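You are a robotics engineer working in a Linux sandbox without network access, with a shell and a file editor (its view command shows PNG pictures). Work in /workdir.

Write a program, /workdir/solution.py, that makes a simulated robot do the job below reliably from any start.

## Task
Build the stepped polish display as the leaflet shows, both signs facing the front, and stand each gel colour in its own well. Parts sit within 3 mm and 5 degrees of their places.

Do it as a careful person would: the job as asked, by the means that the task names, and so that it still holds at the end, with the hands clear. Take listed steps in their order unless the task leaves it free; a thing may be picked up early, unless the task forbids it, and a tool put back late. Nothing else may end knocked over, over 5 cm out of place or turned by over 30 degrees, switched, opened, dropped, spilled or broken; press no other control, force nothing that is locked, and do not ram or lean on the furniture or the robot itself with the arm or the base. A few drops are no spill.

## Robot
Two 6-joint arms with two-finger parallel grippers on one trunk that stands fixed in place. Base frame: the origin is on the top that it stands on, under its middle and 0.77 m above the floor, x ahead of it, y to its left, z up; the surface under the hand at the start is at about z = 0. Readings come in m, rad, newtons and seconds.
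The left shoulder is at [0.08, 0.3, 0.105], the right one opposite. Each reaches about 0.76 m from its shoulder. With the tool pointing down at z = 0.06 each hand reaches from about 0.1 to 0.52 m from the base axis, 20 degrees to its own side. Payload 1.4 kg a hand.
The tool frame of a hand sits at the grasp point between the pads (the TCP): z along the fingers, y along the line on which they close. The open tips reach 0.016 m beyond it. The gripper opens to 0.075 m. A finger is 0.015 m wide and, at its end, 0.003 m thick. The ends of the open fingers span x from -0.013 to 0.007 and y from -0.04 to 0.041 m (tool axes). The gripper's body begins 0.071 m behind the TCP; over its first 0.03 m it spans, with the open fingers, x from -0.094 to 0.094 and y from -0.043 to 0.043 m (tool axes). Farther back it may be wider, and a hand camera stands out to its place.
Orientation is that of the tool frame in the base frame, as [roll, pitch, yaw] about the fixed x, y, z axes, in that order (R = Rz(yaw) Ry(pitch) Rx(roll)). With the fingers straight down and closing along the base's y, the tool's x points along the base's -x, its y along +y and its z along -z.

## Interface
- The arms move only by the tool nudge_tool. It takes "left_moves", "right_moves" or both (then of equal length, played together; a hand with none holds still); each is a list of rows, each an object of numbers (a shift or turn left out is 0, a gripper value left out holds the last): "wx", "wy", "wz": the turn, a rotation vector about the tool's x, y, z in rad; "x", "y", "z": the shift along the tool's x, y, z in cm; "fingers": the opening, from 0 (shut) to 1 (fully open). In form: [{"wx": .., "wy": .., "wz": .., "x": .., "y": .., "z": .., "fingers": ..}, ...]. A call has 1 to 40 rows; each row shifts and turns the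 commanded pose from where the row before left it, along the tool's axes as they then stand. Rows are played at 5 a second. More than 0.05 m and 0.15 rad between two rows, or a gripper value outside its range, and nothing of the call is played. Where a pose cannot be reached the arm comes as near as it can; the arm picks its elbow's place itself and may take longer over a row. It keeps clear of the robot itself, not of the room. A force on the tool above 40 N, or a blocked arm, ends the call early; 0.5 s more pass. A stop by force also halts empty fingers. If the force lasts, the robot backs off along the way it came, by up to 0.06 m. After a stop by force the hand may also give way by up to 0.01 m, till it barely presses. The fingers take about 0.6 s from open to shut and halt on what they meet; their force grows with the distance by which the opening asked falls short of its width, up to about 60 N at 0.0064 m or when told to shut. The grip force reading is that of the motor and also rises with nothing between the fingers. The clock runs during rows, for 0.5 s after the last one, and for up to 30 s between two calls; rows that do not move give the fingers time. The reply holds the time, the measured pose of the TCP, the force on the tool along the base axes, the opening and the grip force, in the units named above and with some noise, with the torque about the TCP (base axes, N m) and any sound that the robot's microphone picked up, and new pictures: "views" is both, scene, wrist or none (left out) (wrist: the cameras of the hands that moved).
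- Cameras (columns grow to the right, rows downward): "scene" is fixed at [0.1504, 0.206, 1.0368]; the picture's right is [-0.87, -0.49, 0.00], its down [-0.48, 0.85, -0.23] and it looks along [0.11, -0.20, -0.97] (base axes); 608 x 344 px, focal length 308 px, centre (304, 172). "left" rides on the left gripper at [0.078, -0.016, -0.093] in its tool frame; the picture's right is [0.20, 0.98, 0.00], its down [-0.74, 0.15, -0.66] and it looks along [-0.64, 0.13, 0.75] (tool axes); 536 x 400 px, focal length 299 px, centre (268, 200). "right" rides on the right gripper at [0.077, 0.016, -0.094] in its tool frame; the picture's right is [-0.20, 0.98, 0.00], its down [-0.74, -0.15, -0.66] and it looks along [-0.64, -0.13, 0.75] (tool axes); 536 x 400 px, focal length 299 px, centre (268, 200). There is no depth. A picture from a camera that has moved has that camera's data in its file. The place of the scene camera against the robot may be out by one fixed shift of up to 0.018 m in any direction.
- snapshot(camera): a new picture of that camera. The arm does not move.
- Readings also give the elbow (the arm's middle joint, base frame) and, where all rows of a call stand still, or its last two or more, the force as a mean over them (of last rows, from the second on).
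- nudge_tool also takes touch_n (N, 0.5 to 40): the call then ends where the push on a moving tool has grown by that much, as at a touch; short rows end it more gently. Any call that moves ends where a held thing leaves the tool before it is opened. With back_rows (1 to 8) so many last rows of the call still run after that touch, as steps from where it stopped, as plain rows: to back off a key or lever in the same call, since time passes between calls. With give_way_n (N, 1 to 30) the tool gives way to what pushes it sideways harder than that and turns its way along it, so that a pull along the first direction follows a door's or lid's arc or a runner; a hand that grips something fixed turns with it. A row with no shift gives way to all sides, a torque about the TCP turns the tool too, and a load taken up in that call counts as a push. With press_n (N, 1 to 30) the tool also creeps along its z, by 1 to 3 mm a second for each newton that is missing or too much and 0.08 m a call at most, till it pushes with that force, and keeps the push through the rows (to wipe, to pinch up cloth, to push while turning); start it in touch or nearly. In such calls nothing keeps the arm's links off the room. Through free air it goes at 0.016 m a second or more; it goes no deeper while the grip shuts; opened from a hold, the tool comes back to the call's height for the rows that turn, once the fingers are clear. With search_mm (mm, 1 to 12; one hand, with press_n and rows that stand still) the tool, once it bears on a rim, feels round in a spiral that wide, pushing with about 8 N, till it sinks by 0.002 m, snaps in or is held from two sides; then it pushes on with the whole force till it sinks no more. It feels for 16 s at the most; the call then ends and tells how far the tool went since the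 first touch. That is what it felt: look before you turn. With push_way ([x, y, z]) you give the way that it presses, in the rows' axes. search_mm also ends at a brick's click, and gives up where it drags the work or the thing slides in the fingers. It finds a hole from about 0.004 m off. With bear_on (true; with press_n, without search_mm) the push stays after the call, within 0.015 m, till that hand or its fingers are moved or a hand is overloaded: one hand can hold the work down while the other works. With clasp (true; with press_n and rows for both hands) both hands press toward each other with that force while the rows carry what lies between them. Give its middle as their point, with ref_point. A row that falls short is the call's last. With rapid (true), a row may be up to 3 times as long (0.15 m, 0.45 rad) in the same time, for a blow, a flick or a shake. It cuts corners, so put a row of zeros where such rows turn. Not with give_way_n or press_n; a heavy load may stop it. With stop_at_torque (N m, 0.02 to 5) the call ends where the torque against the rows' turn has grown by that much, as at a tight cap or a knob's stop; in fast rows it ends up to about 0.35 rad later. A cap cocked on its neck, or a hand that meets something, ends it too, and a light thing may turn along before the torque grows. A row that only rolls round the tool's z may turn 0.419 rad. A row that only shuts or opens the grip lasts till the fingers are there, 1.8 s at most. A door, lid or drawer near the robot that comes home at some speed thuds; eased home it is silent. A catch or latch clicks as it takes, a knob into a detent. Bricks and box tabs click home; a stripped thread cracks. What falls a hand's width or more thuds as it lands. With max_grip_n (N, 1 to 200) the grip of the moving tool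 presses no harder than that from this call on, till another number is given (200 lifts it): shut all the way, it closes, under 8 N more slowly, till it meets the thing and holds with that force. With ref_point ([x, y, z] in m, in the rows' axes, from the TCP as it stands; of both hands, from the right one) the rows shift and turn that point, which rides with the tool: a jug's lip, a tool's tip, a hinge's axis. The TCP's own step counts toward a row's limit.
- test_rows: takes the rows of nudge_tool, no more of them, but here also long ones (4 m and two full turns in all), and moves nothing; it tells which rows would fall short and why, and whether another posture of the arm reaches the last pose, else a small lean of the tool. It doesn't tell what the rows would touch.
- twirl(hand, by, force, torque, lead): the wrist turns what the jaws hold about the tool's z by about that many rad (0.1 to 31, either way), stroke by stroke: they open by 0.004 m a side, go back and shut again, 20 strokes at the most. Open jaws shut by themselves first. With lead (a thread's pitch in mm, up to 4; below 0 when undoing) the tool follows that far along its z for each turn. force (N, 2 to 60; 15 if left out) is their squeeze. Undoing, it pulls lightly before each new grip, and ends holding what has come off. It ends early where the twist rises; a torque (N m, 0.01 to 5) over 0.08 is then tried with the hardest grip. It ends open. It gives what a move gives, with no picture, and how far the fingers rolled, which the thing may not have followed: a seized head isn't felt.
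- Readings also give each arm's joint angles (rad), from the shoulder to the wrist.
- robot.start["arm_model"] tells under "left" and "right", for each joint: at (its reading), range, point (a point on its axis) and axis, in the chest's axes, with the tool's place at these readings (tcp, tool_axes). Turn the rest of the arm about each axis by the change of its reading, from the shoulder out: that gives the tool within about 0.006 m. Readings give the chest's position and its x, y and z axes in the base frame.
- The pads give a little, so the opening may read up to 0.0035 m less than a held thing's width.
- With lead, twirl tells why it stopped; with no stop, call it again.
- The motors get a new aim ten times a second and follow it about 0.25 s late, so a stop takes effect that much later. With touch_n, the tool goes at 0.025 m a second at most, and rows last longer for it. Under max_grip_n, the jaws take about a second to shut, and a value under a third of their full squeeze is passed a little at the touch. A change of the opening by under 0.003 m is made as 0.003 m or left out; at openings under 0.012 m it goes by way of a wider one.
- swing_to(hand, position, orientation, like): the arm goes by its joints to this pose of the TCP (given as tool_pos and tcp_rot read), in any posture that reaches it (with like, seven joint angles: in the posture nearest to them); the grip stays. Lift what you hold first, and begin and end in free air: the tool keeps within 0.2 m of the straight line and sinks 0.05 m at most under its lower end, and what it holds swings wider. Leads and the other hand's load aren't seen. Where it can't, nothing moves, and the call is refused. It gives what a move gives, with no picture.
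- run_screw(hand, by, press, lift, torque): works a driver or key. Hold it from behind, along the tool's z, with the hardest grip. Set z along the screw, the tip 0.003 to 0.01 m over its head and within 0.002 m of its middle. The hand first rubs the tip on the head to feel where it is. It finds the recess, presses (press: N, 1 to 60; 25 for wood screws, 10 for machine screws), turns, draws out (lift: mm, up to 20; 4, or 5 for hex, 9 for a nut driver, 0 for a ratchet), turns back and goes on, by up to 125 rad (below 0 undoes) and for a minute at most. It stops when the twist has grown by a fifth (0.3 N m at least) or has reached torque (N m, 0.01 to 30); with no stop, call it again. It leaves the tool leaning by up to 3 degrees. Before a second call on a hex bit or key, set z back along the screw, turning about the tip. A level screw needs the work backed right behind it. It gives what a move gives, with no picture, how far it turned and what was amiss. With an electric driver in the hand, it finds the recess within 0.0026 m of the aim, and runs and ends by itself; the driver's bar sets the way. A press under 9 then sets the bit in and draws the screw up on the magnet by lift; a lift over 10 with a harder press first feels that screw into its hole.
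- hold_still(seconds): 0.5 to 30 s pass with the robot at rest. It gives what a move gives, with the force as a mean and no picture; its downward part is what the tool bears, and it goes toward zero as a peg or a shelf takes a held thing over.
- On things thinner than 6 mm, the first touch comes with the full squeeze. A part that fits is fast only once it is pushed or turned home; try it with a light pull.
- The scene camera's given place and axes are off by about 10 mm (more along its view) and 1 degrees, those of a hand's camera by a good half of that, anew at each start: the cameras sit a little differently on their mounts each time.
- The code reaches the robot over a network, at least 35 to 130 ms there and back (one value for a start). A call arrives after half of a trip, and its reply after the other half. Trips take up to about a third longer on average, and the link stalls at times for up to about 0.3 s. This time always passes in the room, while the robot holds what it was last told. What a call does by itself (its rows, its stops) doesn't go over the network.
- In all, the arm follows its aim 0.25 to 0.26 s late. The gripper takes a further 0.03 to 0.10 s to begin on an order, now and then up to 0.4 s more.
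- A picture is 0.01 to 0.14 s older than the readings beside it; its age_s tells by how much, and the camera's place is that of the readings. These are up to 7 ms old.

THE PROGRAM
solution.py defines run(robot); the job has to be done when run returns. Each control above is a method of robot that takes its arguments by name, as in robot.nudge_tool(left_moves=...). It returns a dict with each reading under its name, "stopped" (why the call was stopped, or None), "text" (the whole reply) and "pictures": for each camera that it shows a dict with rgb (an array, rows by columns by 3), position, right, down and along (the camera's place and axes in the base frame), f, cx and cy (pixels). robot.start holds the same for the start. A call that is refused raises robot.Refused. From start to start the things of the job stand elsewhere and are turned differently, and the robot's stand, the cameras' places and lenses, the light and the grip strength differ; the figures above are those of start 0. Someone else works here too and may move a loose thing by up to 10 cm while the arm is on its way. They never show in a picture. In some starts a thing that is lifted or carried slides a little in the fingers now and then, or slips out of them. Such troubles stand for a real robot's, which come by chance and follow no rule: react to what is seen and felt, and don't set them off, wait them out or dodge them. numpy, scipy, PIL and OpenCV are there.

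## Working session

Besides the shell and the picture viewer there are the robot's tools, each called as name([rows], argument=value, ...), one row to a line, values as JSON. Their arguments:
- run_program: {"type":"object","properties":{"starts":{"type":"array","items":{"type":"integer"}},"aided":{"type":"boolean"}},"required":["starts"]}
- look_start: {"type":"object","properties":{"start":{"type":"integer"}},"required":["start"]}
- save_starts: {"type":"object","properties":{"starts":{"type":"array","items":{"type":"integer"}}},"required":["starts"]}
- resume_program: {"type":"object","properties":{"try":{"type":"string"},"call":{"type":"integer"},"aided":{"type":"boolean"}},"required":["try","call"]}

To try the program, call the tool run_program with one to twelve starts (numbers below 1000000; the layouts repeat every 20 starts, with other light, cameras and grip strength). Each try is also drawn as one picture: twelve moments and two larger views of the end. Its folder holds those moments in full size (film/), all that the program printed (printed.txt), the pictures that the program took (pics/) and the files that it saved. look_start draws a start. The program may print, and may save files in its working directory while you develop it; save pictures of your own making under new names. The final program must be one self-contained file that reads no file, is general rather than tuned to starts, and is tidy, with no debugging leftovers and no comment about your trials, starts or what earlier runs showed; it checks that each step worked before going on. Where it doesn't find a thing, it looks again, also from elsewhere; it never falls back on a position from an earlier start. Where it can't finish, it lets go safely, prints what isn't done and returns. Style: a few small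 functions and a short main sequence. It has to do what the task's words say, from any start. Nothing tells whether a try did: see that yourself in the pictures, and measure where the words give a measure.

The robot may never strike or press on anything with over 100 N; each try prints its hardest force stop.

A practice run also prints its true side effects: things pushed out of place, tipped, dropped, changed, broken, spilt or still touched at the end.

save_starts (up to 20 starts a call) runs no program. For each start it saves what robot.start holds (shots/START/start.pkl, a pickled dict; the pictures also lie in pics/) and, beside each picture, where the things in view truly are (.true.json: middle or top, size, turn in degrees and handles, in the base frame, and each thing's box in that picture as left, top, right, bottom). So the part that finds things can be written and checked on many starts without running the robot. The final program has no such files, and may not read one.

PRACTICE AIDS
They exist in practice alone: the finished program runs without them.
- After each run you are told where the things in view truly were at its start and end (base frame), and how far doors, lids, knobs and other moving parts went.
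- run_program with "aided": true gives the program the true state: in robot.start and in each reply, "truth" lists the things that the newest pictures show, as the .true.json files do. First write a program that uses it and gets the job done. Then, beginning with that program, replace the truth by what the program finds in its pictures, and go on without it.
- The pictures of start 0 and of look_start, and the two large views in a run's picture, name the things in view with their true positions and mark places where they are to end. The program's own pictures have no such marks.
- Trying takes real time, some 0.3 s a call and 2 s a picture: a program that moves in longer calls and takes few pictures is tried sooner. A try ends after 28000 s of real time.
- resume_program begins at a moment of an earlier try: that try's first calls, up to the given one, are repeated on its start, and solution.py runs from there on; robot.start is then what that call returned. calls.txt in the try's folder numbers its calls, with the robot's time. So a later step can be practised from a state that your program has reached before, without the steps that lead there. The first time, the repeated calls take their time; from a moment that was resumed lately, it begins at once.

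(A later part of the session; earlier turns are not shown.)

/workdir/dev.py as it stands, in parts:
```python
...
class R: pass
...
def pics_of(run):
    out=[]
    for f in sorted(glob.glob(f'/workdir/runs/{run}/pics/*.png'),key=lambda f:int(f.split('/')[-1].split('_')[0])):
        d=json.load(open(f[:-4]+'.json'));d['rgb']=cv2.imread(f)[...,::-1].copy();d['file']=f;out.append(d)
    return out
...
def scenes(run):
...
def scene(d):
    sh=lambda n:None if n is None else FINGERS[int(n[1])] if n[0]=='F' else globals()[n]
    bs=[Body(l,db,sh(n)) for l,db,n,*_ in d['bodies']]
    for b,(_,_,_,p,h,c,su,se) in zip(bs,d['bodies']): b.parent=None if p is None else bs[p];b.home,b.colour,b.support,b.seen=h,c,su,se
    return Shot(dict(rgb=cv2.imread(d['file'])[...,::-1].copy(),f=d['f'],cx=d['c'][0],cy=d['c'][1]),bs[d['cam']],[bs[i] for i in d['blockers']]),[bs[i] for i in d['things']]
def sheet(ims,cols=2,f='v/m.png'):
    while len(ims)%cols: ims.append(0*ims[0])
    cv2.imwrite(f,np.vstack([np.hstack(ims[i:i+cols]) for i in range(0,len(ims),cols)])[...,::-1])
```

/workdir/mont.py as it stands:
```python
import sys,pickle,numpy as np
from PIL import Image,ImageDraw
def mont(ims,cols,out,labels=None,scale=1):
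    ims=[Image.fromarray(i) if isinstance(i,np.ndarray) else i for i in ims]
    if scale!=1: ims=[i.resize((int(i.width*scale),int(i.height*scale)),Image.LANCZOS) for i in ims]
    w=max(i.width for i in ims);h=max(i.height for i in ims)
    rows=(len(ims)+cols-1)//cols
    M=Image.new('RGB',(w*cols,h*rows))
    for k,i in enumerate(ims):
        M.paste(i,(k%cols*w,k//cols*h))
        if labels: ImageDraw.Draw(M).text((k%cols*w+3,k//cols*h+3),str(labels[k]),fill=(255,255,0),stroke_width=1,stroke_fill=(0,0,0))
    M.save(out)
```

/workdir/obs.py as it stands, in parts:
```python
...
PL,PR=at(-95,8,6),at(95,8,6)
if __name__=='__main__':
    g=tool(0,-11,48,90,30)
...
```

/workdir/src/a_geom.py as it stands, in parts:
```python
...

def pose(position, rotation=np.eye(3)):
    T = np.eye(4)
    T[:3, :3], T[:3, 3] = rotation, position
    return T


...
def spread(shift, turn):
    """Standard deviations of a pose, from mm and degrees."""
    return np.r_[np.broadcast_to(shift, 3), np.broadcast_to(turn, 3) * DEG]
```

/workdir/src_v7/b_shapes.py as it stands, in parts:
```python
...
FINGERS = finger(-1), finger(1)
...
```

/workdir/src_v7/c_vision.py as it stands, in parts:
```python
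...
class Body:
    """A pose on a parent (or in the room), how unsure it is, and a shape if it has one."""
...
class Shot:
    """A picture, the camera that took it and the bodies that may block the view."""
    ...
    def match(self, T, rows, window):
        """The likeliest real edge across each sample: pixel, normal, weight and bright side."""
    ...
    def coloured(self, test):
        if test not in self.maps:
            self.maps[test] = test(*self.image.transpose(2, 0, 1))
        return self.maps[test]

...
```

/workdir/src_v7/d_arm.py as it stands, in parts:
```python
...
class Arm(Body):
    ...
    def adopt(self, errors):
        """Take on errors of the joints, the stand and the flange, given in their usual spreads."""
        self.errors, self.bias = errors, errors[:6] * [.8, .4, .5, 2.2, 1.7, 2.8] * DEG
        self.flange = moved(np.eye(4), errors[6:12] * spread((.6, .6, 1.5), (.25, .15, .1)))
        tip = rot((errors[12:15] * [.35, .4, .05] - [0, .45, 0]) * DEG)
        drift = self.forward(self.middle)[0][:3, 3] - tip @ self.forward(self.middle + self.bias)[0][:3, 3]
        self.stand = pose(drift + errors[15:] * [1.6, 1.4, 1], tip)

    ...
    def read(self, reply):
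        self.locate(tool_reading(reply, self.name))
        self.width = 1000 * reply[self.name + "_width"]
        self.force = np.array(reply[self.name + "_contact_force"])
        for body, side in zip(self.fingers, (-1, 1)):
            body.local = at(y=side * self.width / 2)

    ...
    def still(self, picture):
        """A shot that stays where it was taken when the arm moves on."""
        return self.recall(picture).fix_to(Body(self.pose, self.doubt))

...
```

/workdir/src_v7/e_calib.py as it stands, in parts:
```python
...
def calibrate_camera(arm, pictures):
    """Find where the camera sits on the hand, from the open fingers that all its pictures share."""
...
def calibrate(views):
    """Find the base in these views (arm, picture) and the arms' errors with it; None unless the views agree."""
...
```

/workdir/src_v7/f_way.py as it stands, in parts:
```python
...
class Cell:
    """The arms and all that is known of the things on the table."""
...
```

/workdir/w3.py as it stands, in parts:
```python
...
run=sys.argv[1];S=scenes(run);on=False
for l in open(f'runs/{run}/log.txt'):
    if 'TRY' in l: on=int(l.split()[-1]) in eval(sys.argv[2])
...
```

```bash
cd /workdir; for s in 0 1 2 3 4 5; do echo "== $s"; grep -E "=====|DROP|TRUTH|FAILED|TROUBLE|SHELF|CRASH|sits.*panel|astray" runs/047_start$s/log.txt | cut -c1-210 | uniq | head -32; done; ls runs/047_start0/film
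```

```text
== 0
   SHELF (304.6 283.0 12.0 y92.8 t0.0) 0.98 
   SHELF (378.1 284.7 12.0 y94.3 t0.0) 0.95 
   SHELF (231.8 281.0 12.0 y94.8 t0.0) 0.93 
 TROUBLE left stopped in row 3 (left hand): the held thing left the tool; the commanded pose is now the measured one (289.0 90.6 90.2 y172.1 t161.9) (289.9 88.3 90.5 y173.3 t161.4)
 FAILED turn_base the left arm did not get there: stopped in row 3 (left hand): the held thing left the tool; the commanded pose is now the measured one
   SHELF (304.6 283.0 12.0 y92.8 t0.0) 0.98 
   SHELF (378.1 284.8 12.0 y94.3 t0.0) 0.95 
   SHELF (231.8 281.1 12.0 y94.8 t0.0) 0.94 
 TRUTH [([0.231, 0.281, 0.02], -85.0, [0.012, 0.028]), ([0.304, 0.283, 0.02], -87.0, [0.012, 0.028]), ([0.378, 0.285, 0.02], -85.0, [0.012, 0.028])]
 ===== left side panel
 ===== right side panel
 ===== front shelf
 DROP (232.5 100.7 107.5 y-88.4 t0.6)
 FAILED complete dropped
   SHELF (524.8 -169.0 -7.7 y75.5 t45.0) 0.48 
   SHELF (304.7 283.1 12.0 y92.8 t0.0) 0.98 
   SHELF (378.3 284.8 12.0 y94.3 t0.0) 0.95 
 TRUTH [([0.217, 0.178, 0.037], -101.0, [0.012, 0.062]), ([0.304, 0.283, 0.02], -87.0, [0.012, 0.028]), ([0.378, 0.285, 0.02], -85.0, [0.012, 0.028])]
 ===== front shelf
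 FAILED complete the display is not where it was
 FAILED complete the base was not found
== 1
   SHELF (321.3 252.4 12.0 y92.0 t0.0) 0.95 
   SHELF (248.4 253.4 12.0 y90.5 t0.0) 0.91 
   SHELF (175.6 254.2 12.0 y92.6 t0.0) 0.83 
 ===== left side panel
 ===== right side panel
 ===== front shelf
 DROP (223.1 31.9 125.8 y-89.5 t0.4)
 FAILED complete dropped
 FAILED complete no free way for the right hand
   SHELF (320.8 252.4 12.0 y92.1 t0.0) 0.95 
   SHELF (249.2 253.5 12.0 y90.9 t0.0) 0.75 
 TRUTH [([0.221, 0.116, 0.05], -87.0, [0.012, 0.087]), ([0.249, 0.253, 0.02], -89.0, [0.012, 0.028]), ([0.321, 0.252, 0.02], -88.0, [0.012, 0.028])]
 ===== front shelf
   sits SHELF 0.98 253 0.7 [-0.    0.47  0.01 -0.03  0.02 -0.11]
 ===== middle shelf
 DROP (184.9 67.2 140.2 y-90.2 t0.5)
 FAILED complete dropped
   SHELF (160.5 109.9 29.5 y90.4 t8.4) 0.84 
 TRUTH [([0.156, 0.105, 0.023], -115.0, [0.012, 0.034]), ([0.204, -0.04, 0.034], -90.0, [0.026, 0.042]), ([0.159, 0.111, 0.039], -90.0, [0.022, 0.057])]
 ===== middle shelf
   sits SHELF 1.0 244 0.48 [ 0.19  0.32  0.1   0.08  0.01 -0.04]
 ===== back shelf
   SHELF (157.2 103.7 13.6 y64.6 t8.4) 0.84 
 DROP (252.2 -1.0 124.6 y-96.5 t1.4)
 FAILED complete dropped
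 TRUTH [([0.231, 0.02, 0.075], -100.0, [0.067, 0.083]), ([0.204, -0.04, 0.034], -90.0, [0.026, 0.042]), ([0.251, -0.04, 0.059], -90.0, [0.051, 0.067])]
 ===== back shelf
   SHELF (532.2 0.5 131.0 y44.3 t26.4) 0.59 
 FAILED complete no grasp fits
   SHELF (536.9 7.8 126.9 y43.8 t25.7) 0.55 
 TRUTH [([0.231, 0.02, 0.075], -100.0, [0.067, 0.083]), ([0.204, -0.04, 0.034], -90.0, [0.026, 0.042]), ([0.251, -0.04, 0.059], -90.0, [0.051, 0.067])]
 ===== back shelf
== 2
   SHELF (319.3 340.2 12.0 y86.2 t0.0) 0.94 
   SHELF (247.0 348.5 12.0 y84.6 t0.0) 0.90 
   SHELF (174.9 356.9 12.0 y86.7 t0.0) 0.87 
 FAILED turn_base it is not where it was
   SHELF (319.1 340.5 12.0 y86.2 t0.0) 0.94 
   SHELF (246.9 348.8 12.0 y84.7 t0.0) 0.90 
   SHELF (174.8 357.2 12.0 y86.8 t0.0) 0.87 
 TRUTH [([0.175, 0.358, 0.02], -93.0, [0.012, 0.028]), ([0.248, 0.35, 0.02], -95.0, [0.012, 0.028]), ([0.32, 0.341, 0.02], -94.0, [0.012, 0.028])]
 ===== left side panel
 FAILED complete no free way for the right hand
   SHELF (319.3 340.6 12.0 y86.3 t0.0) 0.94 
   SHELF (247.0 348.9 12.0 y84.7 t0.0) 0.89 
   SHELF (175.0 357.2 12.0 y86.8 t0.0) 0.87 
 TRUTH [([0.175, 0.358, 0.02], -93.0, [0.012, 0.028]), ([0.248, 0.35, 0.02], -95.0, [0.012, 0.028]), ([0.32, 0.341, 0.02], -94.0, [0.012, 0.028])]
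 ===== left side panel
 ===== right side panel
 ===== front shelf
 DROP (204.3 22.7 175.6 y-89.8 t15.0)
 FAILED complete dropped
   SHELF (319.2 340.3 12.0 y86.2 t0.0) 0.93 
   SHELF (247.0 348.6 12.0 y84.7 t0.0) 0.89 
 TRUTH [([0.097, 0.054, 0.008], 91.0, [0.0, 0.016]), ([0.248, 0.35, 0.02], -95.0, [0.012, 0.028]), ([0.32, 0.341, 0.02], -94.0, [0.012, 0.028])]
 ===== front shelf
   sits SHELF 0.99 249 0.73 [-0.02  0.67 -0.02 -0.05  0.02  0.02]
 ===== middle shelf
 DROP (197.6 107.0 209.3 y-89.4 t22.0)
 TROUBLE left row 1 (row 1: joint 4 at its end (1 is at the shoulder); short by 0.012 m and 0.0 rad) (197.7 104.9 249.3 y88.6 t155.0) (197.2 104.3 262.0 y88.6 t155.2)
 FAILED complete the left arm did not get there: row 1 (row 1: joint 4 at its end (1 is at the shoulder); short by 0.012 m and 0.0 rad)
 TRUTH [([0.097, 0.054, 0.008], 91.0, [0.0, 0.016]), ([0.207, 0.034, 0.034], 90.0, [0.026, 0.042]), ([0.194, 0.121, 0.05], 93.0, [0.042, 0.058])]
 ===== middle shelf
 FAILED complete the display is not where it was
 TRUTH [([0.097, 0.054, 0.008], 91.0, [0.0, 0.016]), ([0.207, 0.034, 0.034], 90.0, [0.026, 0.042]), ([0.194, 0.121, 0.05], 93.0, [0.042, 0.058])]
== 3
   SHELF (370.5 245.7 12.0 y91.1 t0.0) 0.96 
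   SHELF (296.9 248.2 12.0 y89.7 t0.0) 0.91 
   SHELF (223.9 249.8 12.0 y91.7 t0.0) 0.86 
 ===== left side panel
 ===== right side panel
 ===== front shelf
 DROP (220.5 22.5 104.1 y-89.3 t0.3)
 FAILED complete dropped
   SHELF (504.1 -207.0 16.0 y92.7 t37.2) 0.62 
   SHELF (370.5 245.9 12.0 y91.1 t0.0) 0.96 
   SHELF (297.2 248.2 12.0 y89.7 t0.0) 0.89 
 TRUTH [([0.247, 0.108, 0.061], -92.0, [0.012, 0.109]), ([0.298, 0.248, 0.02], -90.0, [0.012, 0.028]), ([0.371, 0.246, 0.02], -89.0, [0.012, 0.028])]
 ===== front shelf
 FAILED complete it is not where it was
   SHELF (528.0 -183.5 4.4 y93.7 t36.1) 0.61 
   SHELF (370.2 245.9 12.0 y91.1 t0.0) 0.95 
   SHELF (303.7 277.9 12.0 y89.8 t0.0) 0.92 
 TRUTH [([0.247, 0.108, 0.061], -92.0, [0.012, 0.109]), ([0.305, 0.278, 0.02], -90.0, [0.012, 0.028]), ([0.371, 0.246, 0.02], -89.0, [0.012, 0.028])]
 ===== front shelf
   sits SHELF 0.83 297 0.86 [-0.07  0.8   0.01  0.17  0.02 -0.03]
 ===== middle shelf
 DROP (240.2 -21.2 87.2 y-89.9 t0.2)
 FAILED complete dropped
   SHELF (507.4 -194.4 12.2 y92.2 t35.7) 0.61 
   SHELF (243.8 150.9 43.1 y90.5 t16.9) 0.79 
 TRUTH [([0.245, 0.154, 0.051], -89.0, [0.012, 0.091]), ([0.205, -0.022, 0.034], -90.0, [0.026, 0.042]), ([0.117, 0.013, 0.008], -87.0, [0.0, 0.016])]
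 ===== middle shelf
   sits SHELF 0.84 282 0.48 [ 0.31  0.31  0.08  0.14 -0.03 -0.02]
 ===== back shelf
 FAILED complete no grasp fits
   SHELF (525.4 -172.6 7.3 y90.7 t38.3) 0.60 
 TRUTH [([0.25, -0.021, 0.059], -90.0, [0.051, 0.067]), ([0.205, -0.021, 0.034], -90.0, [0.026, 0.042]), ([0.117, 0.013, 0.008], -87.0, [0.0, 0.016])]
== 4
   SHELF (364.6 347.4 12.0 y91.1 t0.0) 0.96 
   SHELF (297.0 285.0 12.0 y91.0 t0.0) 0.92 
   SHELF (224.4 285.2 12.0 y93.0 t0.0) 0.86 
 ===== left side panel
 ===== right side panel
 ===== front shelf
 DROP (214.1 44.8 102.0 y-89.8 t0.3)
 FAILED complete dropped
   SHELF (511.0 -189.9 14.6 y97.3 t35.8) 0.53 
   SHELF (364.7 347.4 12.0 y91.1 t0.0) 0.96 
   SHELF (297.2 284.9 12.0 y91.0 t0.0) 0.92 
 TRUTH [([0.225, 0.114, 0.055], -94.0, [0.012, 0.098]), ([0.298, 0.286, 0.02], -89.0, [0.012, 0.028]), ([0.365, 0.349, 0.02], -89.0, [0.012, 0.028])]
 ===== front shelf
 FAILED complete the display is not where it was
   SHELF (530.6 -291.7 8.2 y103.9 t34.7) 0.45 
 TRUTH [([0.23, 0.123, 0.052], -68.0, [0.0, 0.105]), ([0.232, 0.302, 0.188], -10.0, [0.14, 0.236]), ([0.365, 0.349, 0.02], -89.0, [0.012, 0.028])]
 ===== front shelf
 FAILED complete the display is not where it was
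   SHELF (518.7 -182.2 2.4 y98.2 t34.5) 0.47 
 TRUTH [([0.234, 0.124, 0.054], -63.0, [0.0, 0.108]), ([0.234, 0.302, 0.184], -10.0, [0.136, 0.232]), ([0.365, 0.349, 0.02], -89.0, [0.012, 0.028])]
 ===== front shelf
 FAILED complete the display is not where it was
   SHELF (489.0 -194.3 34.2 y96.8 t35.4) 0.54 
 TRUTH [([0.148, 0.142, 0.008], -89.0, [0.0, 0.016]), ([0.235, 0.302, 0.182], -10.0, [0.136, 0.228]), ([0.365, 0.349, 0.02], -89.0, [0.012, 0.028])]
 ===== front shelf
   sits SHELF 1.0 303 0.64 [ 0.41 -0.37  0.13 -0.01  0.01 -0.07]
 ===== middle shelf
 DROP (279.9 196.7 109.9 y2.4 t0.6)
 FAILED complete dropped
   SHELF (509.1 -206.5 9.4 y96.6 t34.8) 0.46 
   SHELF (298.3 214.8 12.0 y17.9 t0.0) 0.86 
 TRUTH [([0.148, 0.142, 0.008], -89.0, [0.0, 0.016]), ([0.224, 0.004, 0.034], -96.0, [0.026, 0.042]), ([0.299, 0.216, 0.02], -162.0, [0.012, 0.028])]
== 5
   SHELF (302.8 282.2 12.0 y89.2 t0.0) 0.95 
   SHELF (376.2 279.3 12.0 y90.7 t0.0) 0.93 
   SHELF (222.3 321.0 12.0 y97.4 t0.0) 0.85 
 ===== left side panel
 ===== right side panel
 ===== front shelf
 DROP (172.3 79.2 94.7 y-89.4 t0.3)
 FAILED complete dropped
   SHELF (303.1 282.1 12.0 y89.2 t0.0) 0.95 
   SHELF (376.3 279.1 12.0 y90.7 t0.0) 0.93 
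 TRUTH [([0.113, 0.108, 0.008], 88.0, [0.0, 0.016]), ([0.303, 0.281, 0.02], -91.0, [0.012, 0.028]), ([0.376, 0.278, 0.02], -89.0, [0.012, 0.028])]
 ===== front shelf
   sits SHELF 0.99 234 0.95 [ 0.62  0.65  0.04 -0.03  0.   -0.03]
 ===== middle shelf
 FAILED complete it is not where it was
   SHELF (507.3 -144.7 4.3 y93.4 t34.5) 0.43 
   SHELF (294.4 298.8 12.0 y91.6 t0.0) 0.93 
 TRUTH [([0.113, 0.108, 0.008], 88.0, [0.0, 0.016]), ([0.207, -0.011, 0.034], -90.0, [0.026, 0.042]), ([0.294, 0.298, 0.02], -89.0, [0.012, 0.028])]
 ===== middle shelf
 DROP (214.5 96.6 117.4 y-89.8 t0.4)
 FAILED complete dropped
   SHELF (527.3 -133.0 -22.6 y91.7 t41.3) 0.45 
   SHELF (223.4 150.7 32.3 y59.2 t11.3) 0.82 
 TRUTH [([0.113, 0.108, 0.008], 88.0, [0.0, 0.016]), ([0.224, 0.152, 0.04], -121.0, [0.012, 0.068])]
 ===== middle shelf
   sits SHELF 1.0 274 0.41 [-0.23  0.33  0.11  0.06  0.02  0.  ]
 ===== back shelf
 FAILED complete no grasp fits
   SHELF (543.4 -139.3 -34.7 y92.9 t41.1) 0.48 
 TRUTH [([0.113, 0.108, 0.008], 88.0, [0.0, 0.016]), ([0.207, -0.01, 0.034], -90.0, [0.026, 0.042]), ([0.253, -0.01, 0.059], -90.0, [0.051, 0.067])]
 ===== back shelf
 FAILED complete no grasp fits
00_0s.png
01_28s.png
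02_86s.png
03_107s.png
04_159s.png
05_197s.png
06_264s.png
07_329s.png
08_410s.png
09_506s.png
10_604s.png
11_712s.png
```

View /workdir/runs/047_start0/film.png

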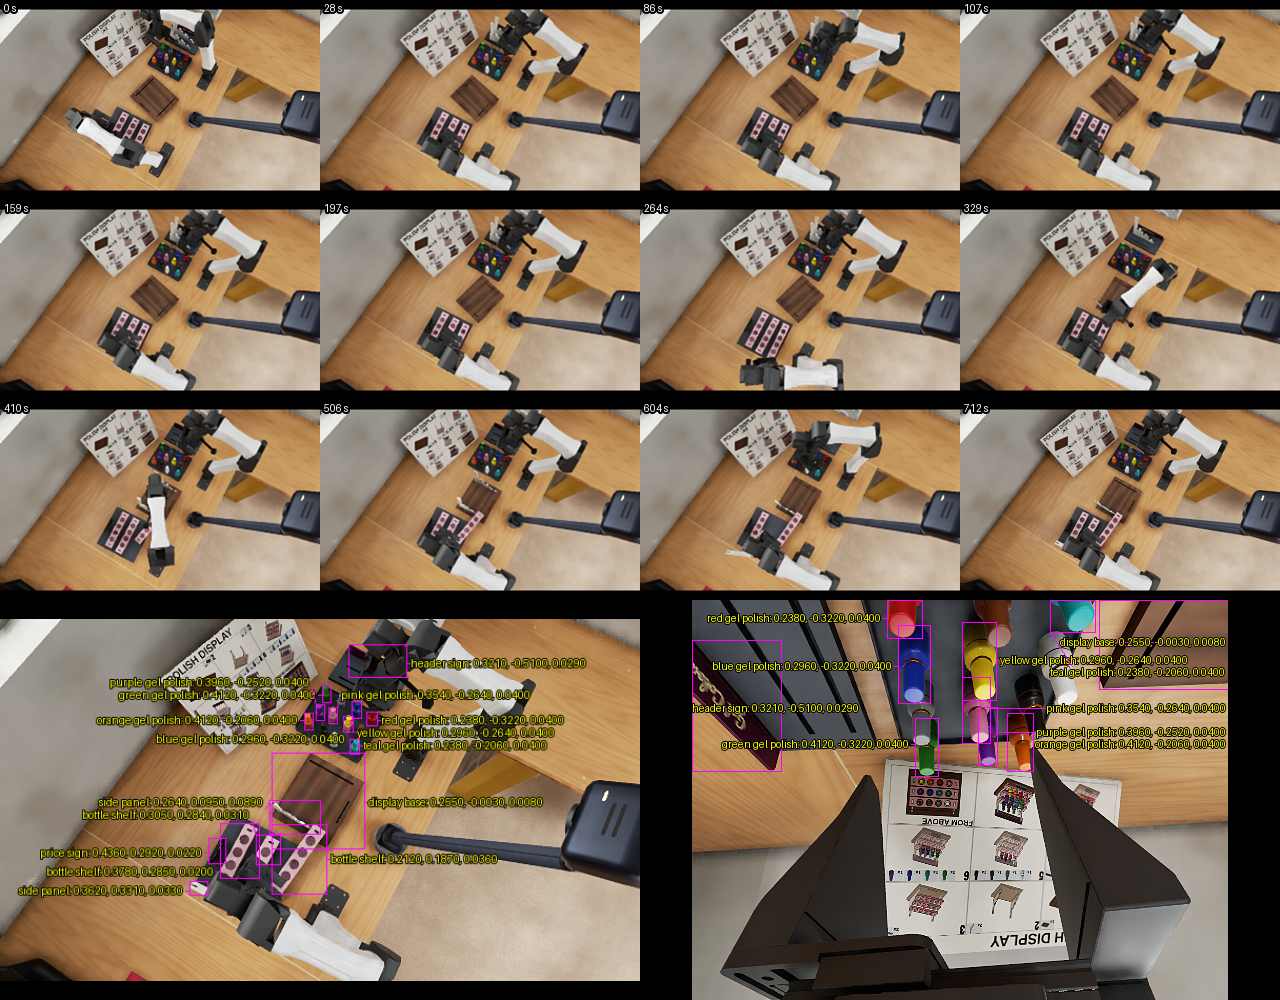

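```bash
cd /workdir && grep -B8 -A3 "no free way" runs/047_start2/log.txt | cut -c1-170; echo; grep -B5 -A3 "no free way" runs/047_start1/log.txt | cut -c1-170; echo; for s in 0 1 2 3 4 5; do awk '/===== left side/,/===== front/' runs/047_start$s/log.txt | grep -E "chose|held|peck|push|sits| go " | cut -c1-120 | head -24; echo; done | head -90
```

```text
#10 reach (245.3 -424.1 3.9 y-90.7 t0.1) 0.91 161
#11 reach (245.9 -424.3 3.9 y-90.7 t0.2) 0.91 172
   over [ -7.77  -0.07 -12.45   0.01  -0.06   0.05]
   down [-0.38 -0.61  0.13  0.09 -0.21 -0.06]
 take 5.4 [-0.08  0.1   0.67  0.02 -0.12  0.05]
#12 held 0.87 143 [-0.33  0.07  0.51  0.02 -0.44  0.07]
 chose right -2.69 (250.9 128.3 43.0 y179.4 t149.4)
 go right (229.0 -420.7 71.4 y178.8 t151.4) (250.9 128.3 73.0 y179.4 t149.4) -7 [15. 10.]
 FAILED complete no free way for the right hand
#13 locate (254.8 33.8 0.0 y-90.6 t0.0) 0.93 534 0.93
#14 found 
   SHELF (319.3 340.6 12.0 y86.3 t0.0) 0.94 

#35 locate (255.0 -38.5 0.0 y-90.2 t0.0) 0.82 120 0.61
#36 locate (254.5 -45.0 0.0 y0.1 t0.0) 0.39 219 0.29
#37 locate (262.0 -38.1 0.0 y90.0 t0.0) 0.53 193 0.4
#38 locate (256.7 -53.8 0.0 y0.5 t0.0) 0.19 213 0.2
 go right (231.5 -301.9 199.8 y-170.0 t157.9) (200.0 -60.0 215.0 y-170.0 t162.0) -7 [20 20]
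 FAILED complete no free way for the right hand
#39 locate (253.5 -40.6 0.0 y-90.0 t0.0) 0.89 387 0.64
#40 locate (253.4 -41.0 0.0 y-90.1 t0.0) 0.9 381 0.74
#41 locate (253.3 -40.5 0.0 y89.9 t0.0) 0.71 392 0.43

 chose right 0.87 (314.4 -411.8 42.1 y179.5 t150.0)
#13 held 0.89 159 [-1.39  0.03 -0.44 -0.02 -0.04  0.06]
 chose right -2.71 (248.7 92.5 43.9 y179.9 t149.9)
#14 held 0.96 157 [-0.5   0.   -0.27 -0.01 -3.68  0.11]
#16 held 0.94 161 [-0.02 -0.01 -0.05 -0.03 -0.05  0.01]
     peck 1 10 [-0.03 -3.12 -3.85] [-0. -3.] [ 0.  -0.6 -0.6]
     peck -1 10 [ 0.19  1.03 -5.08] [-0.02  3.5 ] [-0.3 -0.3 -0.5]
   push [-0.47  1.76 -0.18] [0.48 1.76 0.48] [-1.6 -2.3 -0.3]
   sits PANEL 0.94 211 0.2 [-0.    0.03  0.01  0.02  0.07  0.02]
 chose right 0.75 (313.7 -461.2 42.0 y179.2 t150.1)
 go right (253.2 91.3 73.7 y179.6 t146.0) (313.7 -461.2 92.0 y179.2 t150.1) -2.36 [ 7. 10.]
#21 held 0.92 157 [-1.01 -0.   -0.25  0.04  0.18 -0.  ]
 chose right -2.85 (253.7 -99.1 45.3 y179.8 t150.2)
#22 held 0.93 156 [ 0.07  0.01 -0.07 -0.04 -0.29  0.03]
#24 held 0.94 157 [-0.12  0.    0.01 -0.    0.15  0.06]
     peck 1 10 [-4.06 -0.42  0.07] [-0. -3.] [1.3 0.2 1.2]
#26 held 0.93 148 [ 0.01  0.02  0.03  0.01  0.07 -0.01]
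     peck 1 10 [ 0.67 -3.83 -3.59] [-0.28 -3.09] [-0.3 -1.2 -1.4]
     peck -1 10 [ 0.7   1.92 -4.58] [0.67 3.5 ] [ 0.8  0.7 -0.3]
   push [-0.28  2.25  0.32] [1.01 2.26 0.43] [-0.9  0.6  2.9]
   sits PANEL 0.9 246 0.3 [0.11 0.02 0.07 0.01 0.07 0.02]
 chose left -2.85 (237.3 -4.6 205.0 y179.5 t145.0)
   sits PANEL 0.96 292 0.18 [ 0.    0.03  0.02 -0.   -0.01  0.13]
   sits PANEL 0.96 227 0.17 [ 0.01  0.04  0.08  0.    0.01 -0.08]

 chose right -1.06 (205.9 -479.9 41.9 y-165.0 t150.0)
#9 held 0.8 139 [-0.47  0.02 -0.36  0.03  0.13 -0.07]
 chose right -2.73 (250.3 55.2 44.2 y179.9 t150.2)
#10 held 0.93 139 [ 0.33  0.06 -0.14 -0.03 -0.54  0.06]
#12 held 0.92 138 [ 0.01  0.01 -0.   -0.04 -0.05  0.01]
     peck 1 10 [ 0.11 -2.81 -4.15] [ 0. -3.] [-0.2  0.4 -0.7]
     peck -1 10 [-0.55  0.56 -5.13] [0.1 3.5] [-1.2 -1.5 -0.9]
   push [-1.88  0.32  0.56] [-0.62  0.32  0.82] [-0.1  1.6  1.6]
   sits PANEL 0.94 251 0.29 [ 0.02  0.03  0.03  0.01 -0.04  0.14]
 chose right -0.91 (219.1 -528.4 42.0 y-165.1 t150.0)
 go right (252.8 58.0 73.9 y179.6 t149.9) (219.1 -528.4 92.0 y-165.1 t150.0) -1.51 [ 5. 10.]
#17 held 0.86 141 [ 0.57  0.05 -0.34  0.06 -0.5   0.12]
 chose right -2.88 (253.7 -133.9 43.9 y179.8 t149.1)
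#18 held 0.93 142 [-0.13  0.05 -0.12  0.01  0.06  0.11]
#20 held 0.91 138 [-0.04  0.    0.08 -0.01  0.17  0.01]
     peck 1 10 [-0.57 -2.84 -3.2 ] [-0.01 -3.  ] [-0.2  0.4 -0.9]
     peck -1 10 [-0.22  2.05 -4.37] [-0.55  3.5 ] [ 0.2  0.4 -0.5]
   push [-1.37  2.23 -0.38] [-0.2   2.23  0.33] [-0.5  0.   0.5]
   sits PANEL 0.91 246 0.29 [ 0.02  0.01 -0.01  0.01  0.1   0.01]
 chose right -2.8 (235.0 -39.2 205.0 y-180.0 t145.0)
   sits PANEL 0.99 227 0.26 [ 0.04  0.08  0.09 -0.    0.03  0.16]
   sits PANEL 0.94 295 0.52 [-0.04  0.01  0.02  0.01  0.16 -0.1 ]

 chose right -0.73 (231.0 -424.6 41.9 y179.3 t150.0)
#12 held 0.87 143 [-0.33  0.07  0.51  0.02 -0.44  0.07]
 chose right -2.69 (250.9 128.3 43.0 y179.4 t149.4)
 go right (229.0 -420.7 71.4 y178.8 t151.4) (250.9 128.3 73.0 y179.4 t149.4) -7 [15. 10.]
 chose right -2.69 (250.8 129.0 43.0 y179.3 t149.4)
#15 held 0.89 142 [ 0.18  0.02 -0.26 -0.1  -0.59  0.08]
#17 held 0.96 139 [-0.1   0.02 -0.1   0.02  0.02  0.08]
     peck 1 10 [-0.82 -3.51 -2.65] [-0. -3.] [-1.   0.4  0.1]
     peck -1 10 [-0.1   0.88 -3.59] [-0.81  3.5 ] [ 0.6  0.5 -0.1]
   push [-0.65  1.34  0.91] [-0.17  1.34  0.36] [-0.1  0.7  0.7]
   sits PANEL 0.84 200 0.24 [ 0.08  0.06  0.03 -0.01  0.08  0.06]
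 chose right 0.9 (267.2 -376.3 62.0 y-179.8 t135.0)
 go right (253.9 129.7 73.4 y178.9 t149.3) (267.2 -376.3 112.0 y-179.8 t135.0) -2.15 [8. 7.]
#22 held 0.85 134 [-0.06  0.03  0.87  0.06 -0.04 -0.02]
 chose right -2.85 (288.7 -60.1 63.5 y179.7 t135.2)
#23 held 0.8 133 [ 0.15  0.07 -0.04 -0.   -0.08  0.08]
#25 held 0.83 133 [-0.07  0.01 -0.11 -0.01 -0.07  0.07]
     peck 1 10 [-0.11 -2.82 -3.06] [-0. -3.] [ 0.7  0.1 -1. ]
     peck -1 10 [ 1.07 -1.1  -2.59] [-0.11  3.5 ] [-0.7  0.5  0.5]
   push [-0.49 -0.91  1.15] [ 0.95 -0.91  2.15] [-1.9 -0.6  1.4]
   push [-0.47 -0.77  1.22] [ 0.77 -0.76  1.48] [-1.9  0.   3.6]
   sits PANEL 0.71 217 0.48 [ 0.09 -0.03  0.07  0.01  0.14  0.03]
 chose left -3.0 (240.3 34.0 205.0 y179.4 t145.0)
   sits PANEL 0.95 282 0.29 [ 0.08  0.09  0.07 -0.   -0.11  0.08]

 chose right 0.43 (290.6 -419.6 42.0 y-172.9 t150.0)
#7 held 0.88 152 [-0.54 -0.    0.15 -0.03  0.16 -0.07]
 chose right -2.73 (246.9 74.2 43.9 y-179.4 t150.2)
#8 held 0.95 149 [ 0.25  0.07 -0.18 -0.08 -0.48  0.05]
#10 held 0.96 147 [ 0.1  -0.   -0.01 -0.05 -0.1   0.01]
     peck 1 10 [-0.25 -2.73 -2.13] [ 0. -3.] [-0.1 -1.   0.2]
     peck -1 10 [-0.42  0.27 -4.67] [-0.26  3.5 ] [-1.3 -2.  -1. ]
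   push [-1.06  0.49  0.05] [-0.2   0.49  0.89] [-0.3  0.   0. ]
   sits PANEL 0.95 265 0.25 [-0.05  0.07  0.04  0.   -0.03  0.08]
 chose right 0.43 (295.8 -468.8 42.0 y-173.0 t150.0)
 go right (249.5 76.0 74.7 y-179.4 t149.7) (295.8 -468.8 92.0 y-173.0 t150.0) -2.27 [ 7. 10.]
#15 held 0.95 150 [ 0.66  0.09  0.13  0.04 -0.52  0.15]
 chose right -2.87 (253.2 -115.0 44.7 y-179.6 t149.3)
#16 held 0.95 148 [-0.23  0.04 -0.16 -0.03 -0.    0.04]
#18 held 0.95 149 [-0.04  0.01  0.03  0.    0.12 -0.  ]
     peck 1 10 [-0.36 -2.63 -2.22] [-0.01 -3.  ] [0.  0.4 0. ]
     peck -1 10 [ 0.26  2.93 -3.31] [-0.34  3.5 ] [-1.2  0.1  1.2]
```

```bash
cd /workdir && awk '/DROP/,0' runs/047_start0/log.txt | grep -v "^   [a-zA-Z]* (" | cut -c1-170 | head -40; cat dev.py
```

```text
 DROP (232.5 100.7 107.5 y-88.4 t0.6)
 FAILED complete dropped
#33 locate (255.5 -4.3 0.0 y-90.3 t0.0) 0.92 349 0.68
#34 locate (256.5 0.0 0.0 y89.6 t0.0) 0.65 356 0.36
#35 locate (255.5 -5.2 0.0 y-90.4 t0.0) 0.93 347 0.88
 hues white 0.01/1.25 blue 0.02/1.21 yellow 0.24/1.30 pink 0.06/1.25 teal 0.05/1.74 black 0.11/1.62 brown 0.02/0.87 red 0.05/1.01 orange 0.03/1.30 purple 0.03/1.21 grey 0
#36 found 
#37 found 
 TRUTH [([0.217, 0.178, 0.037], -101.0, [0.012, 0.062]), ([0.304, 0.283, 0.02], -87.0, [0.012, 0.028]), ([0.378, 0.285, 0.02], -85.0, [0.012, 0.028])]
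 ===== front shelf
 chose left 0.62 (304.7 283.1 31.0 y92.8 t180.0)
#38 reach (305.9 282.5 12.0 y-87.3 t0.0) 1.0 262
#39 reach (306.1 282.5 12.0 y-87.2 t0.0) 1.0 266
   over [  0.33  -0.68 -14.31   0.21   0.17   0.15]
   down [ 0.33  0.37 -1.09 -0.07 -0.    0.05]
 take 41.7 [ 0.04  0.45 -1.08 -0.18  0.06  0.05]
#40 held 0.97 199 [ 0.34  0.    0.36 -0.01  0.05  0.05]
 chose left -2.95 (206.7 -6.4 45.7 y89.5 t179.9)
#41 held 0.95 198 [-0.   -0.02 -0.05 -0.   -0.02  0.03]
#42 align [0.99, 0.0, 1.0, 0.95]
    is [ 1.57 -4.35 36.36 -0.22 -0.29 -0.1 ]
#43 held 0.97 199 [ 0.03  0.02  0.06 -0.   -0.04 -0.  ]
#44 align [1.0, 0.0, 0.97, 0.97]
    is [-5.76 -2.52 30.98  0.03  3.    0.01]
     peck 1 16 [-3.21 -2.05  4.24] [0. 0.] [-1.4 -1.9 11.7]
#45 held 0.97 198 [-0.36  0.01  0.3   0.   -2.82 -0.  ]
#46 align [1.0, 0.0, 1.0, 0.98]
    is [-4.43 -1.01 28.88  0.34  4.5   0.18]
#47 held 0.97 213 [-0.36  0.    0.23 -0.   -2.54 -0.02]
#48 align [1.0, 0.0, 0.98, 0.97]
    is [-3.37 -1.5  25.19  0.23  5.06  0.01]
     peck 1 16 [-1.07 -1.2   4.66] [0. 0.] [-0.6 -0.6 12.8]
#49 held 0.97 227 [-0.38  0.    0.2  -0.01 -2.78  0.02]
#50 align [0.9, 0.0, 0.91, 0.98]
    is [-2.34 -0.42 30.34  0.34  3.19  0.02]
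#51 held 0.96 249 [-0.39  0.01  0.1  -0.02 -2.98 -0.02]
#52 align [1.0, 0.0, 0.95, 0.97]
    is [ 1.54 -1.04 24.08  0.19  4.81 -0.28]
     peck 1 16 [ 2.02 -0.38  0.06] [0. 0.] [-1.5 -0.6  5.9]
#53 held 0.97 260 [-1.18  0.    0.35  0.   -8.06 -0.01]
import glob,pickle,time,json,sys
for f in sorted(glob.glob('/workdir/src/*.py')): exec(compile(open(f).read(),f,'exec'))
from mont import mont
np.set_printoptions(precision=2,suppress=True,linewidth=200)
def overlay(shot,things,s=1.5,gamma=1):
    im=cv2.resize((255*(shot.rgb/255)**gamma).astype(np.uint8),None,fx=s,fy=s,interpolation=cv2.INTER_CUBIC).copy()
    for t in things:
        r=shot.edges(t)
        if not len(r):continue
        px,n=shot.trace(t.pose,r);m=shot.match(t.pose,r,2);ok=(m[2]>.1)&(abs(((m[0]-px)*n).sum(1))<.9)
        for u,o in zip(px,ok): cv2.circle(im,tuple(np.round(((u+.5)*s-.5)*16).astype(int)),10,(0,255,0) if o else (255,0,0),-1,cv2.LINE_AA,4)
    return im

class R: pass
def truth(st):
    d={'things':list({(t['name'],tuple(t['centre'])):t for f in glob.glob(f'/workdir/shots/{st%20}/pics/*.true.json') for t in json.load(open(f))['things']}.values())}
    return [(t['name'],at(1000*t['centre'][0],1000*t['centre'][1],1000*t['foot_top_z'][0],t['yaw'])) for t in d['things']]
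def P(T): return '(%.1f %.1f %.1f y%.1f t%.1f)'%(*T[:3,3],heading(T),tilt(T))
def load_cal(run,st,sel=None):
    import os
    start,log=pickle.load(open(f'/workdir/runs/{run:03d}_start{st}/log.pkl','rb'))
    r=R();r.start=start;arms=[Arm(r,n) for n in ('left','right')];f=f'/workdir/runs/{run:03d}_start{st}/cal.pkl'
    if not os.path.exists(f):
        sel=sel or [0,1,3,8,12,14]
        for a in arms: calibrate_camera(a,[log[a.name][k] for k in sel])
        base,who=calibrate([(a,log[a.name][k]) for a in arms for k in sel])
        pickle.dump((base,[(a.errors,a.camera.local) for a in arms]),open(f,'wb'))
    base,c=pickle.load(open(f,'rb'))
    for a,(e,cam) in zip(arms,c): a.adopt(e);a.camera.local=cam
    return arms,log,base
def LOG(*a,**k): pass
def NAME(t): return t.colour or [n for n in ('PANEL','SHELF','HEADER','PRICE','BOTTLE','BASE') if globals()[n] is t.shape][0]
def pics_of(run):
    out=[]
    for f in sorted(glob.glob(f'/workdir/runs/{run}/pics/*.png'),key=lambda f:int(f.split('/')[-1].split('_')[0])):
        d=json.load(open(f[:-4]+'.json'));d['rgb']=cv2.imread(f)[...,::-1].copy();d['file']=f;out.append(d)
    return out
def pic_for(run,pics,k):
    o=cv2.resize(cv2.imread(f'/workdir/runs/{run}/o{k:03d}.jpg')[...,::-1],(67,50),interpolation=cv2.INTER_AREA).astype(float)
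    for p in pics:
        if 'small' not in p: p['small']=cv2.resize(p['rgb'],(67,50),interpolation=cv2.INTER_AREA).astype(float)
    return min(pics,key=lambda p:abs(p['small']-o).mean())

def scenes(run):
    import os
    out={};f=open(f'/workdir/runs/{run}/scenes.pkl','rb');ixf=f'/workdir/runs/{run}/sums.pkl'
    if not os.path.exists(ixf): pickle.dump({int(cv2.imread(p).sum()):p for p in glob.glob(f'/workdir/runs/{run}/pics/*.png')},open(ixf,'wb'))
    sums=pickle.load(open(ixf,'rb'))
    while True:
        try: d=pickle.load(f)
        except EOFError: return out
        d['file']=sums.get(d['sum']);out[d['k']]=d
def scene(d):
    sh=lambda n:None if n is None else FINGERS[int(n[1])] if n[0]=='F' else globals()[n]
    bs=[Body(l,db,sh(n)) for l,db,n,*_ in d['bodies']]
    for b,(_,_,_,p,h,c,su,se) in zip(bs,d['bodies']): b.parent=None if p is None else bs[p];b.home,b.colour,b.support,b.seen=h,c,su,se
    return Shot(dict(rgb=cv2.imread(d['file'])[...,::-1].copy(),f=d['f'],cx=d['c'][0],cy=d['c'][1]),bs[d['cam']],[bs[i] for i in d['blockers']]),[bs[i] for i in d['things']]
def sheet(ims,cols=2,f='v/m.png'):
    while len(ims)%cols: ims.append(0*ims[0])
    cv2.imwrite(f,np.vstack([np.hstack(ims[i:i+cols]) for i in range(0,len(ims),cols)])[...,::-1])
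```

```bash
cd /workdir && cat > fal.py <<'E'
from dev import *
import os,re,ast
def groups(run):
    out=[]
    for p in pics_of(run):
        p['cam']=p['file'].split('_')[-1][:-4]
        if out and out[-1]['cam']==p['cam'] and norm(np.subtract(out[-1]['position'],p['position']))<.004: out[-1]=p
        else: out.append(p)
    return out
def load(run):
    st=int(run.split('start')[1]);r=R();r.start=pickle.load(open(f'shots/{st%20}/start.pkl','rb'))
    cell=Cell(r);g=groups(run);g=[p for p in g if not p['file'].split('/')[-1].startswith('000')]
    f=f'runs/{run}/cal.pkl'
    if not os.path.exists(f):
        views=[(getattr(cell,p['cam']),p) for p in g[:12]]
        for a in cell.arms: calibrate_camera(a,[p for o,p in views if o is a])
        assert calibrate(views) is not None
        pickle.dump([(a.errors,a.camera.local) for a in cell.arms],open(f,'wb'))
    for a,(e,c) in zip(cell.arms,pickle.load(open(f,'rb'))): a.adopt(e);a.camera.local=c;a.doubt=spread(1.5,.35)
    return cell,g
def cases(run):
    cell,g=load(run);sc=scenes(run);L=open(f'runs/{run}/log.txt').read().split('\n')
    num=lambda f:int(f.split('/')[-1].split('_')[0])
    for i,l in enumerate(L):
        if l.startswith(' DROP'):
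            ks=[];truth=None
            for m in L[i:]:
                if re.match(r'#\d+ locate',m): ks.append(int(m[1:].split()[0]))
                if m.startswith(' TRUTH'): truth=ast.literal_eval(m[7:]);break
            if not truth: continue
            a=num(sc[ks[0]]['file']);b=min([num(p['file']) for p in g if p['cam']=='scene' and num(p['file'])>a])
            pics=[p for p in g if a<=num(p['file'])<b and p['cam']!='scene']
            _,disp=scene(sc[ks[-1]])
            yield cell,pics,disp,truth
if __name__=='__main__':
    out=[]
    for s in range(6):
        run=f'047_start{s}'
        for cell,pics,disp,truth in cases(run):
            shots=[]
            for p in pics:
                a=getattr(cell,p['cam']);a.local=a.expected;sh=a.still(p);shots.append((p,sh.camera.pose,[(b.pose,b.shape) for b in sh.blockers]))
            names={id(globals()[n]):n for n in ('BASE','PANEL','SHELF','WRIST')};names.update({id(f):i for i,f in enumerate(FINGERS)})
            out.append(dict(run=run,truth=truth,disp=[(b.pose,names[id(b.shape)]) for b in disp],shots=[(p,c,[(T,names[id(s)]) for T,s in bl]) for p,c,bl in shots]))
            print(run,len(pics),truth)
    pickle.dump(out,open('fal.pkl','wb'))
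E
OMP_NUM_THREADS=1 timeout 550 python3 fal.py
```

```text
047_start0 13 [([0.217, 0.178, 0.037], -101.0, [0.012, 0.062]), ([0.304, 0.283, 0.02], -87.0, [0.012, 0.028]), ([0.378, 0.285, 0.02], -85.0, [0.012, 0.028])]
047_start1 15 [([0.221, 0.116, 0.05], -87.0, [0.012, 0.087]), ([0.249, 0.253, 0.02], -89.0, [0.012, 0.028]), ([0.321, 0.252, 0.02], -88.0, [0.012, 0.028])]
047_start1 11 [([0.156, 0.105, 0.023], -115.0, [0.012, 0.034]), ([0.204, -0.04, 0.034], -90.0, [0.026, 0.042]), ([0.159, 0.111, 0.039], -90.0, [0.022, 0.057])]
047_start1 12 [([0.231, 0.02, 0.075], -100.0, [0.067, 0.083]), ([0.204, -0.04, 0.034], -90.0, [0.026, 0.042]), ([0.251, -0.04, 0.059], -90.0, [0.051, 0.067])]
047_start2 13 [([0.097, 0.054, 0.008], 91.0, [0.0, 0.016]), ([0.248, 0.35, 0.02], -95.0, [0.012, 0.028]), ([0.32, 0.341, 0.02], -94.0, [0.012, 0.028])]
047_start2 7 [([0.097, 0.054, 0.008], 91.0, [0.0, 0.016]), ([0.207, 0.034, 0.034], 90.0, [0.026, 0.042]), ([0.194, 0.121, 0.05], 93.0, [0.042, 0.058])]
047_start3 14 [([0.247, 0.108, 0.061], -92.0, [0.012, 0.109]), ([0.298, 0.248, 0.02], -90.0, [0.012, 0.028]), ([0.371, 0.246, 0.02], -89.0, [0.012, 0.028])]
047_start3 13 [([0.245, 0.154, 0.051], -89.0, [0.012, 0.091]), ([0.205, -0.022, 0.034], -90.0, [0.026, 0.042]), ([0.117, 0.013, 0.008], -87.0, [0.0, 0.016])]
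047_start4 13 [([0.225, 0.114, 0.055], -94.0, [0.012, 0.098]), ([0.298, 0.286, 0.02], -89.0, [0.012, 0.028]), ([0.365, 0.349, 0.02], -89.0, [0.012, 0.028])]
047_start4 12 [([0.148, 0.142, 0.008], -89.0, [0.0, 0.016]), ([0.224, 0.004, 0.034], -96.0, [0.026, 0.042]), ([0.299, 0.216, 0.02], -162.0, [0.012, 0.028])]
047_start5 12 [([0.113, 0.108, 0.008], 88.0, [0.0, 0.016]), ([0.303, 0.281, 0.02], -91.0, [0.012, 0.028]), ([0.376, 0.278, 0.02], -89.0, [0.012, 0.028])]
047_start5 12 [([0.113, 0.108, 0.008], 88.0, [0.0, 0.016]), ([0.224, 0.152, 0.04], -121.0, [0.012, 0.068])]
```

```bash
cd /workdir && cat > fal2.py <<'E'
from dev import *
C=pickle.load(open('fal.pkl','rb'))
def shape(n): return FINGERS[n] if isinstance(n,int) else globals()[n]
def shots_of(c):
    out=[]
    for p,cam,bl in c['shots']:
        root=Body(cam,spread(1.5,.35));mk=lambda T,s=None:Body(inv(cam)@T,np.zeros(6),s,root)
        out.append(Shot(p,mk(cam),[mk(T,shape(n)) for T,n in bl]))
    return out
def is_rose(r,g,b): return (r>1.1*g)&(b>.85*g)&(b<r)&(r>70)
if __name__=='__main__':
    ims=[]
    for k in map(int,sys.argv[1:]):
        for s in shots_of(C[k]):
            im=s.rgb.copy();m=s.coloured(is_rose)
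            if m.mean()<.004: continue
            e=cv2.dilate(np.uint8(m),np.ones((3,3)))>m
            im[e]=(0,255,0);ims.append(cv2.resize(im,None,fx=.75,fy=.75,interpolation=cv2.INTER_AREA))
    sheet(ims[:16],4)
E
python3 fal2.py 3 6
```

```text
(no output)
```

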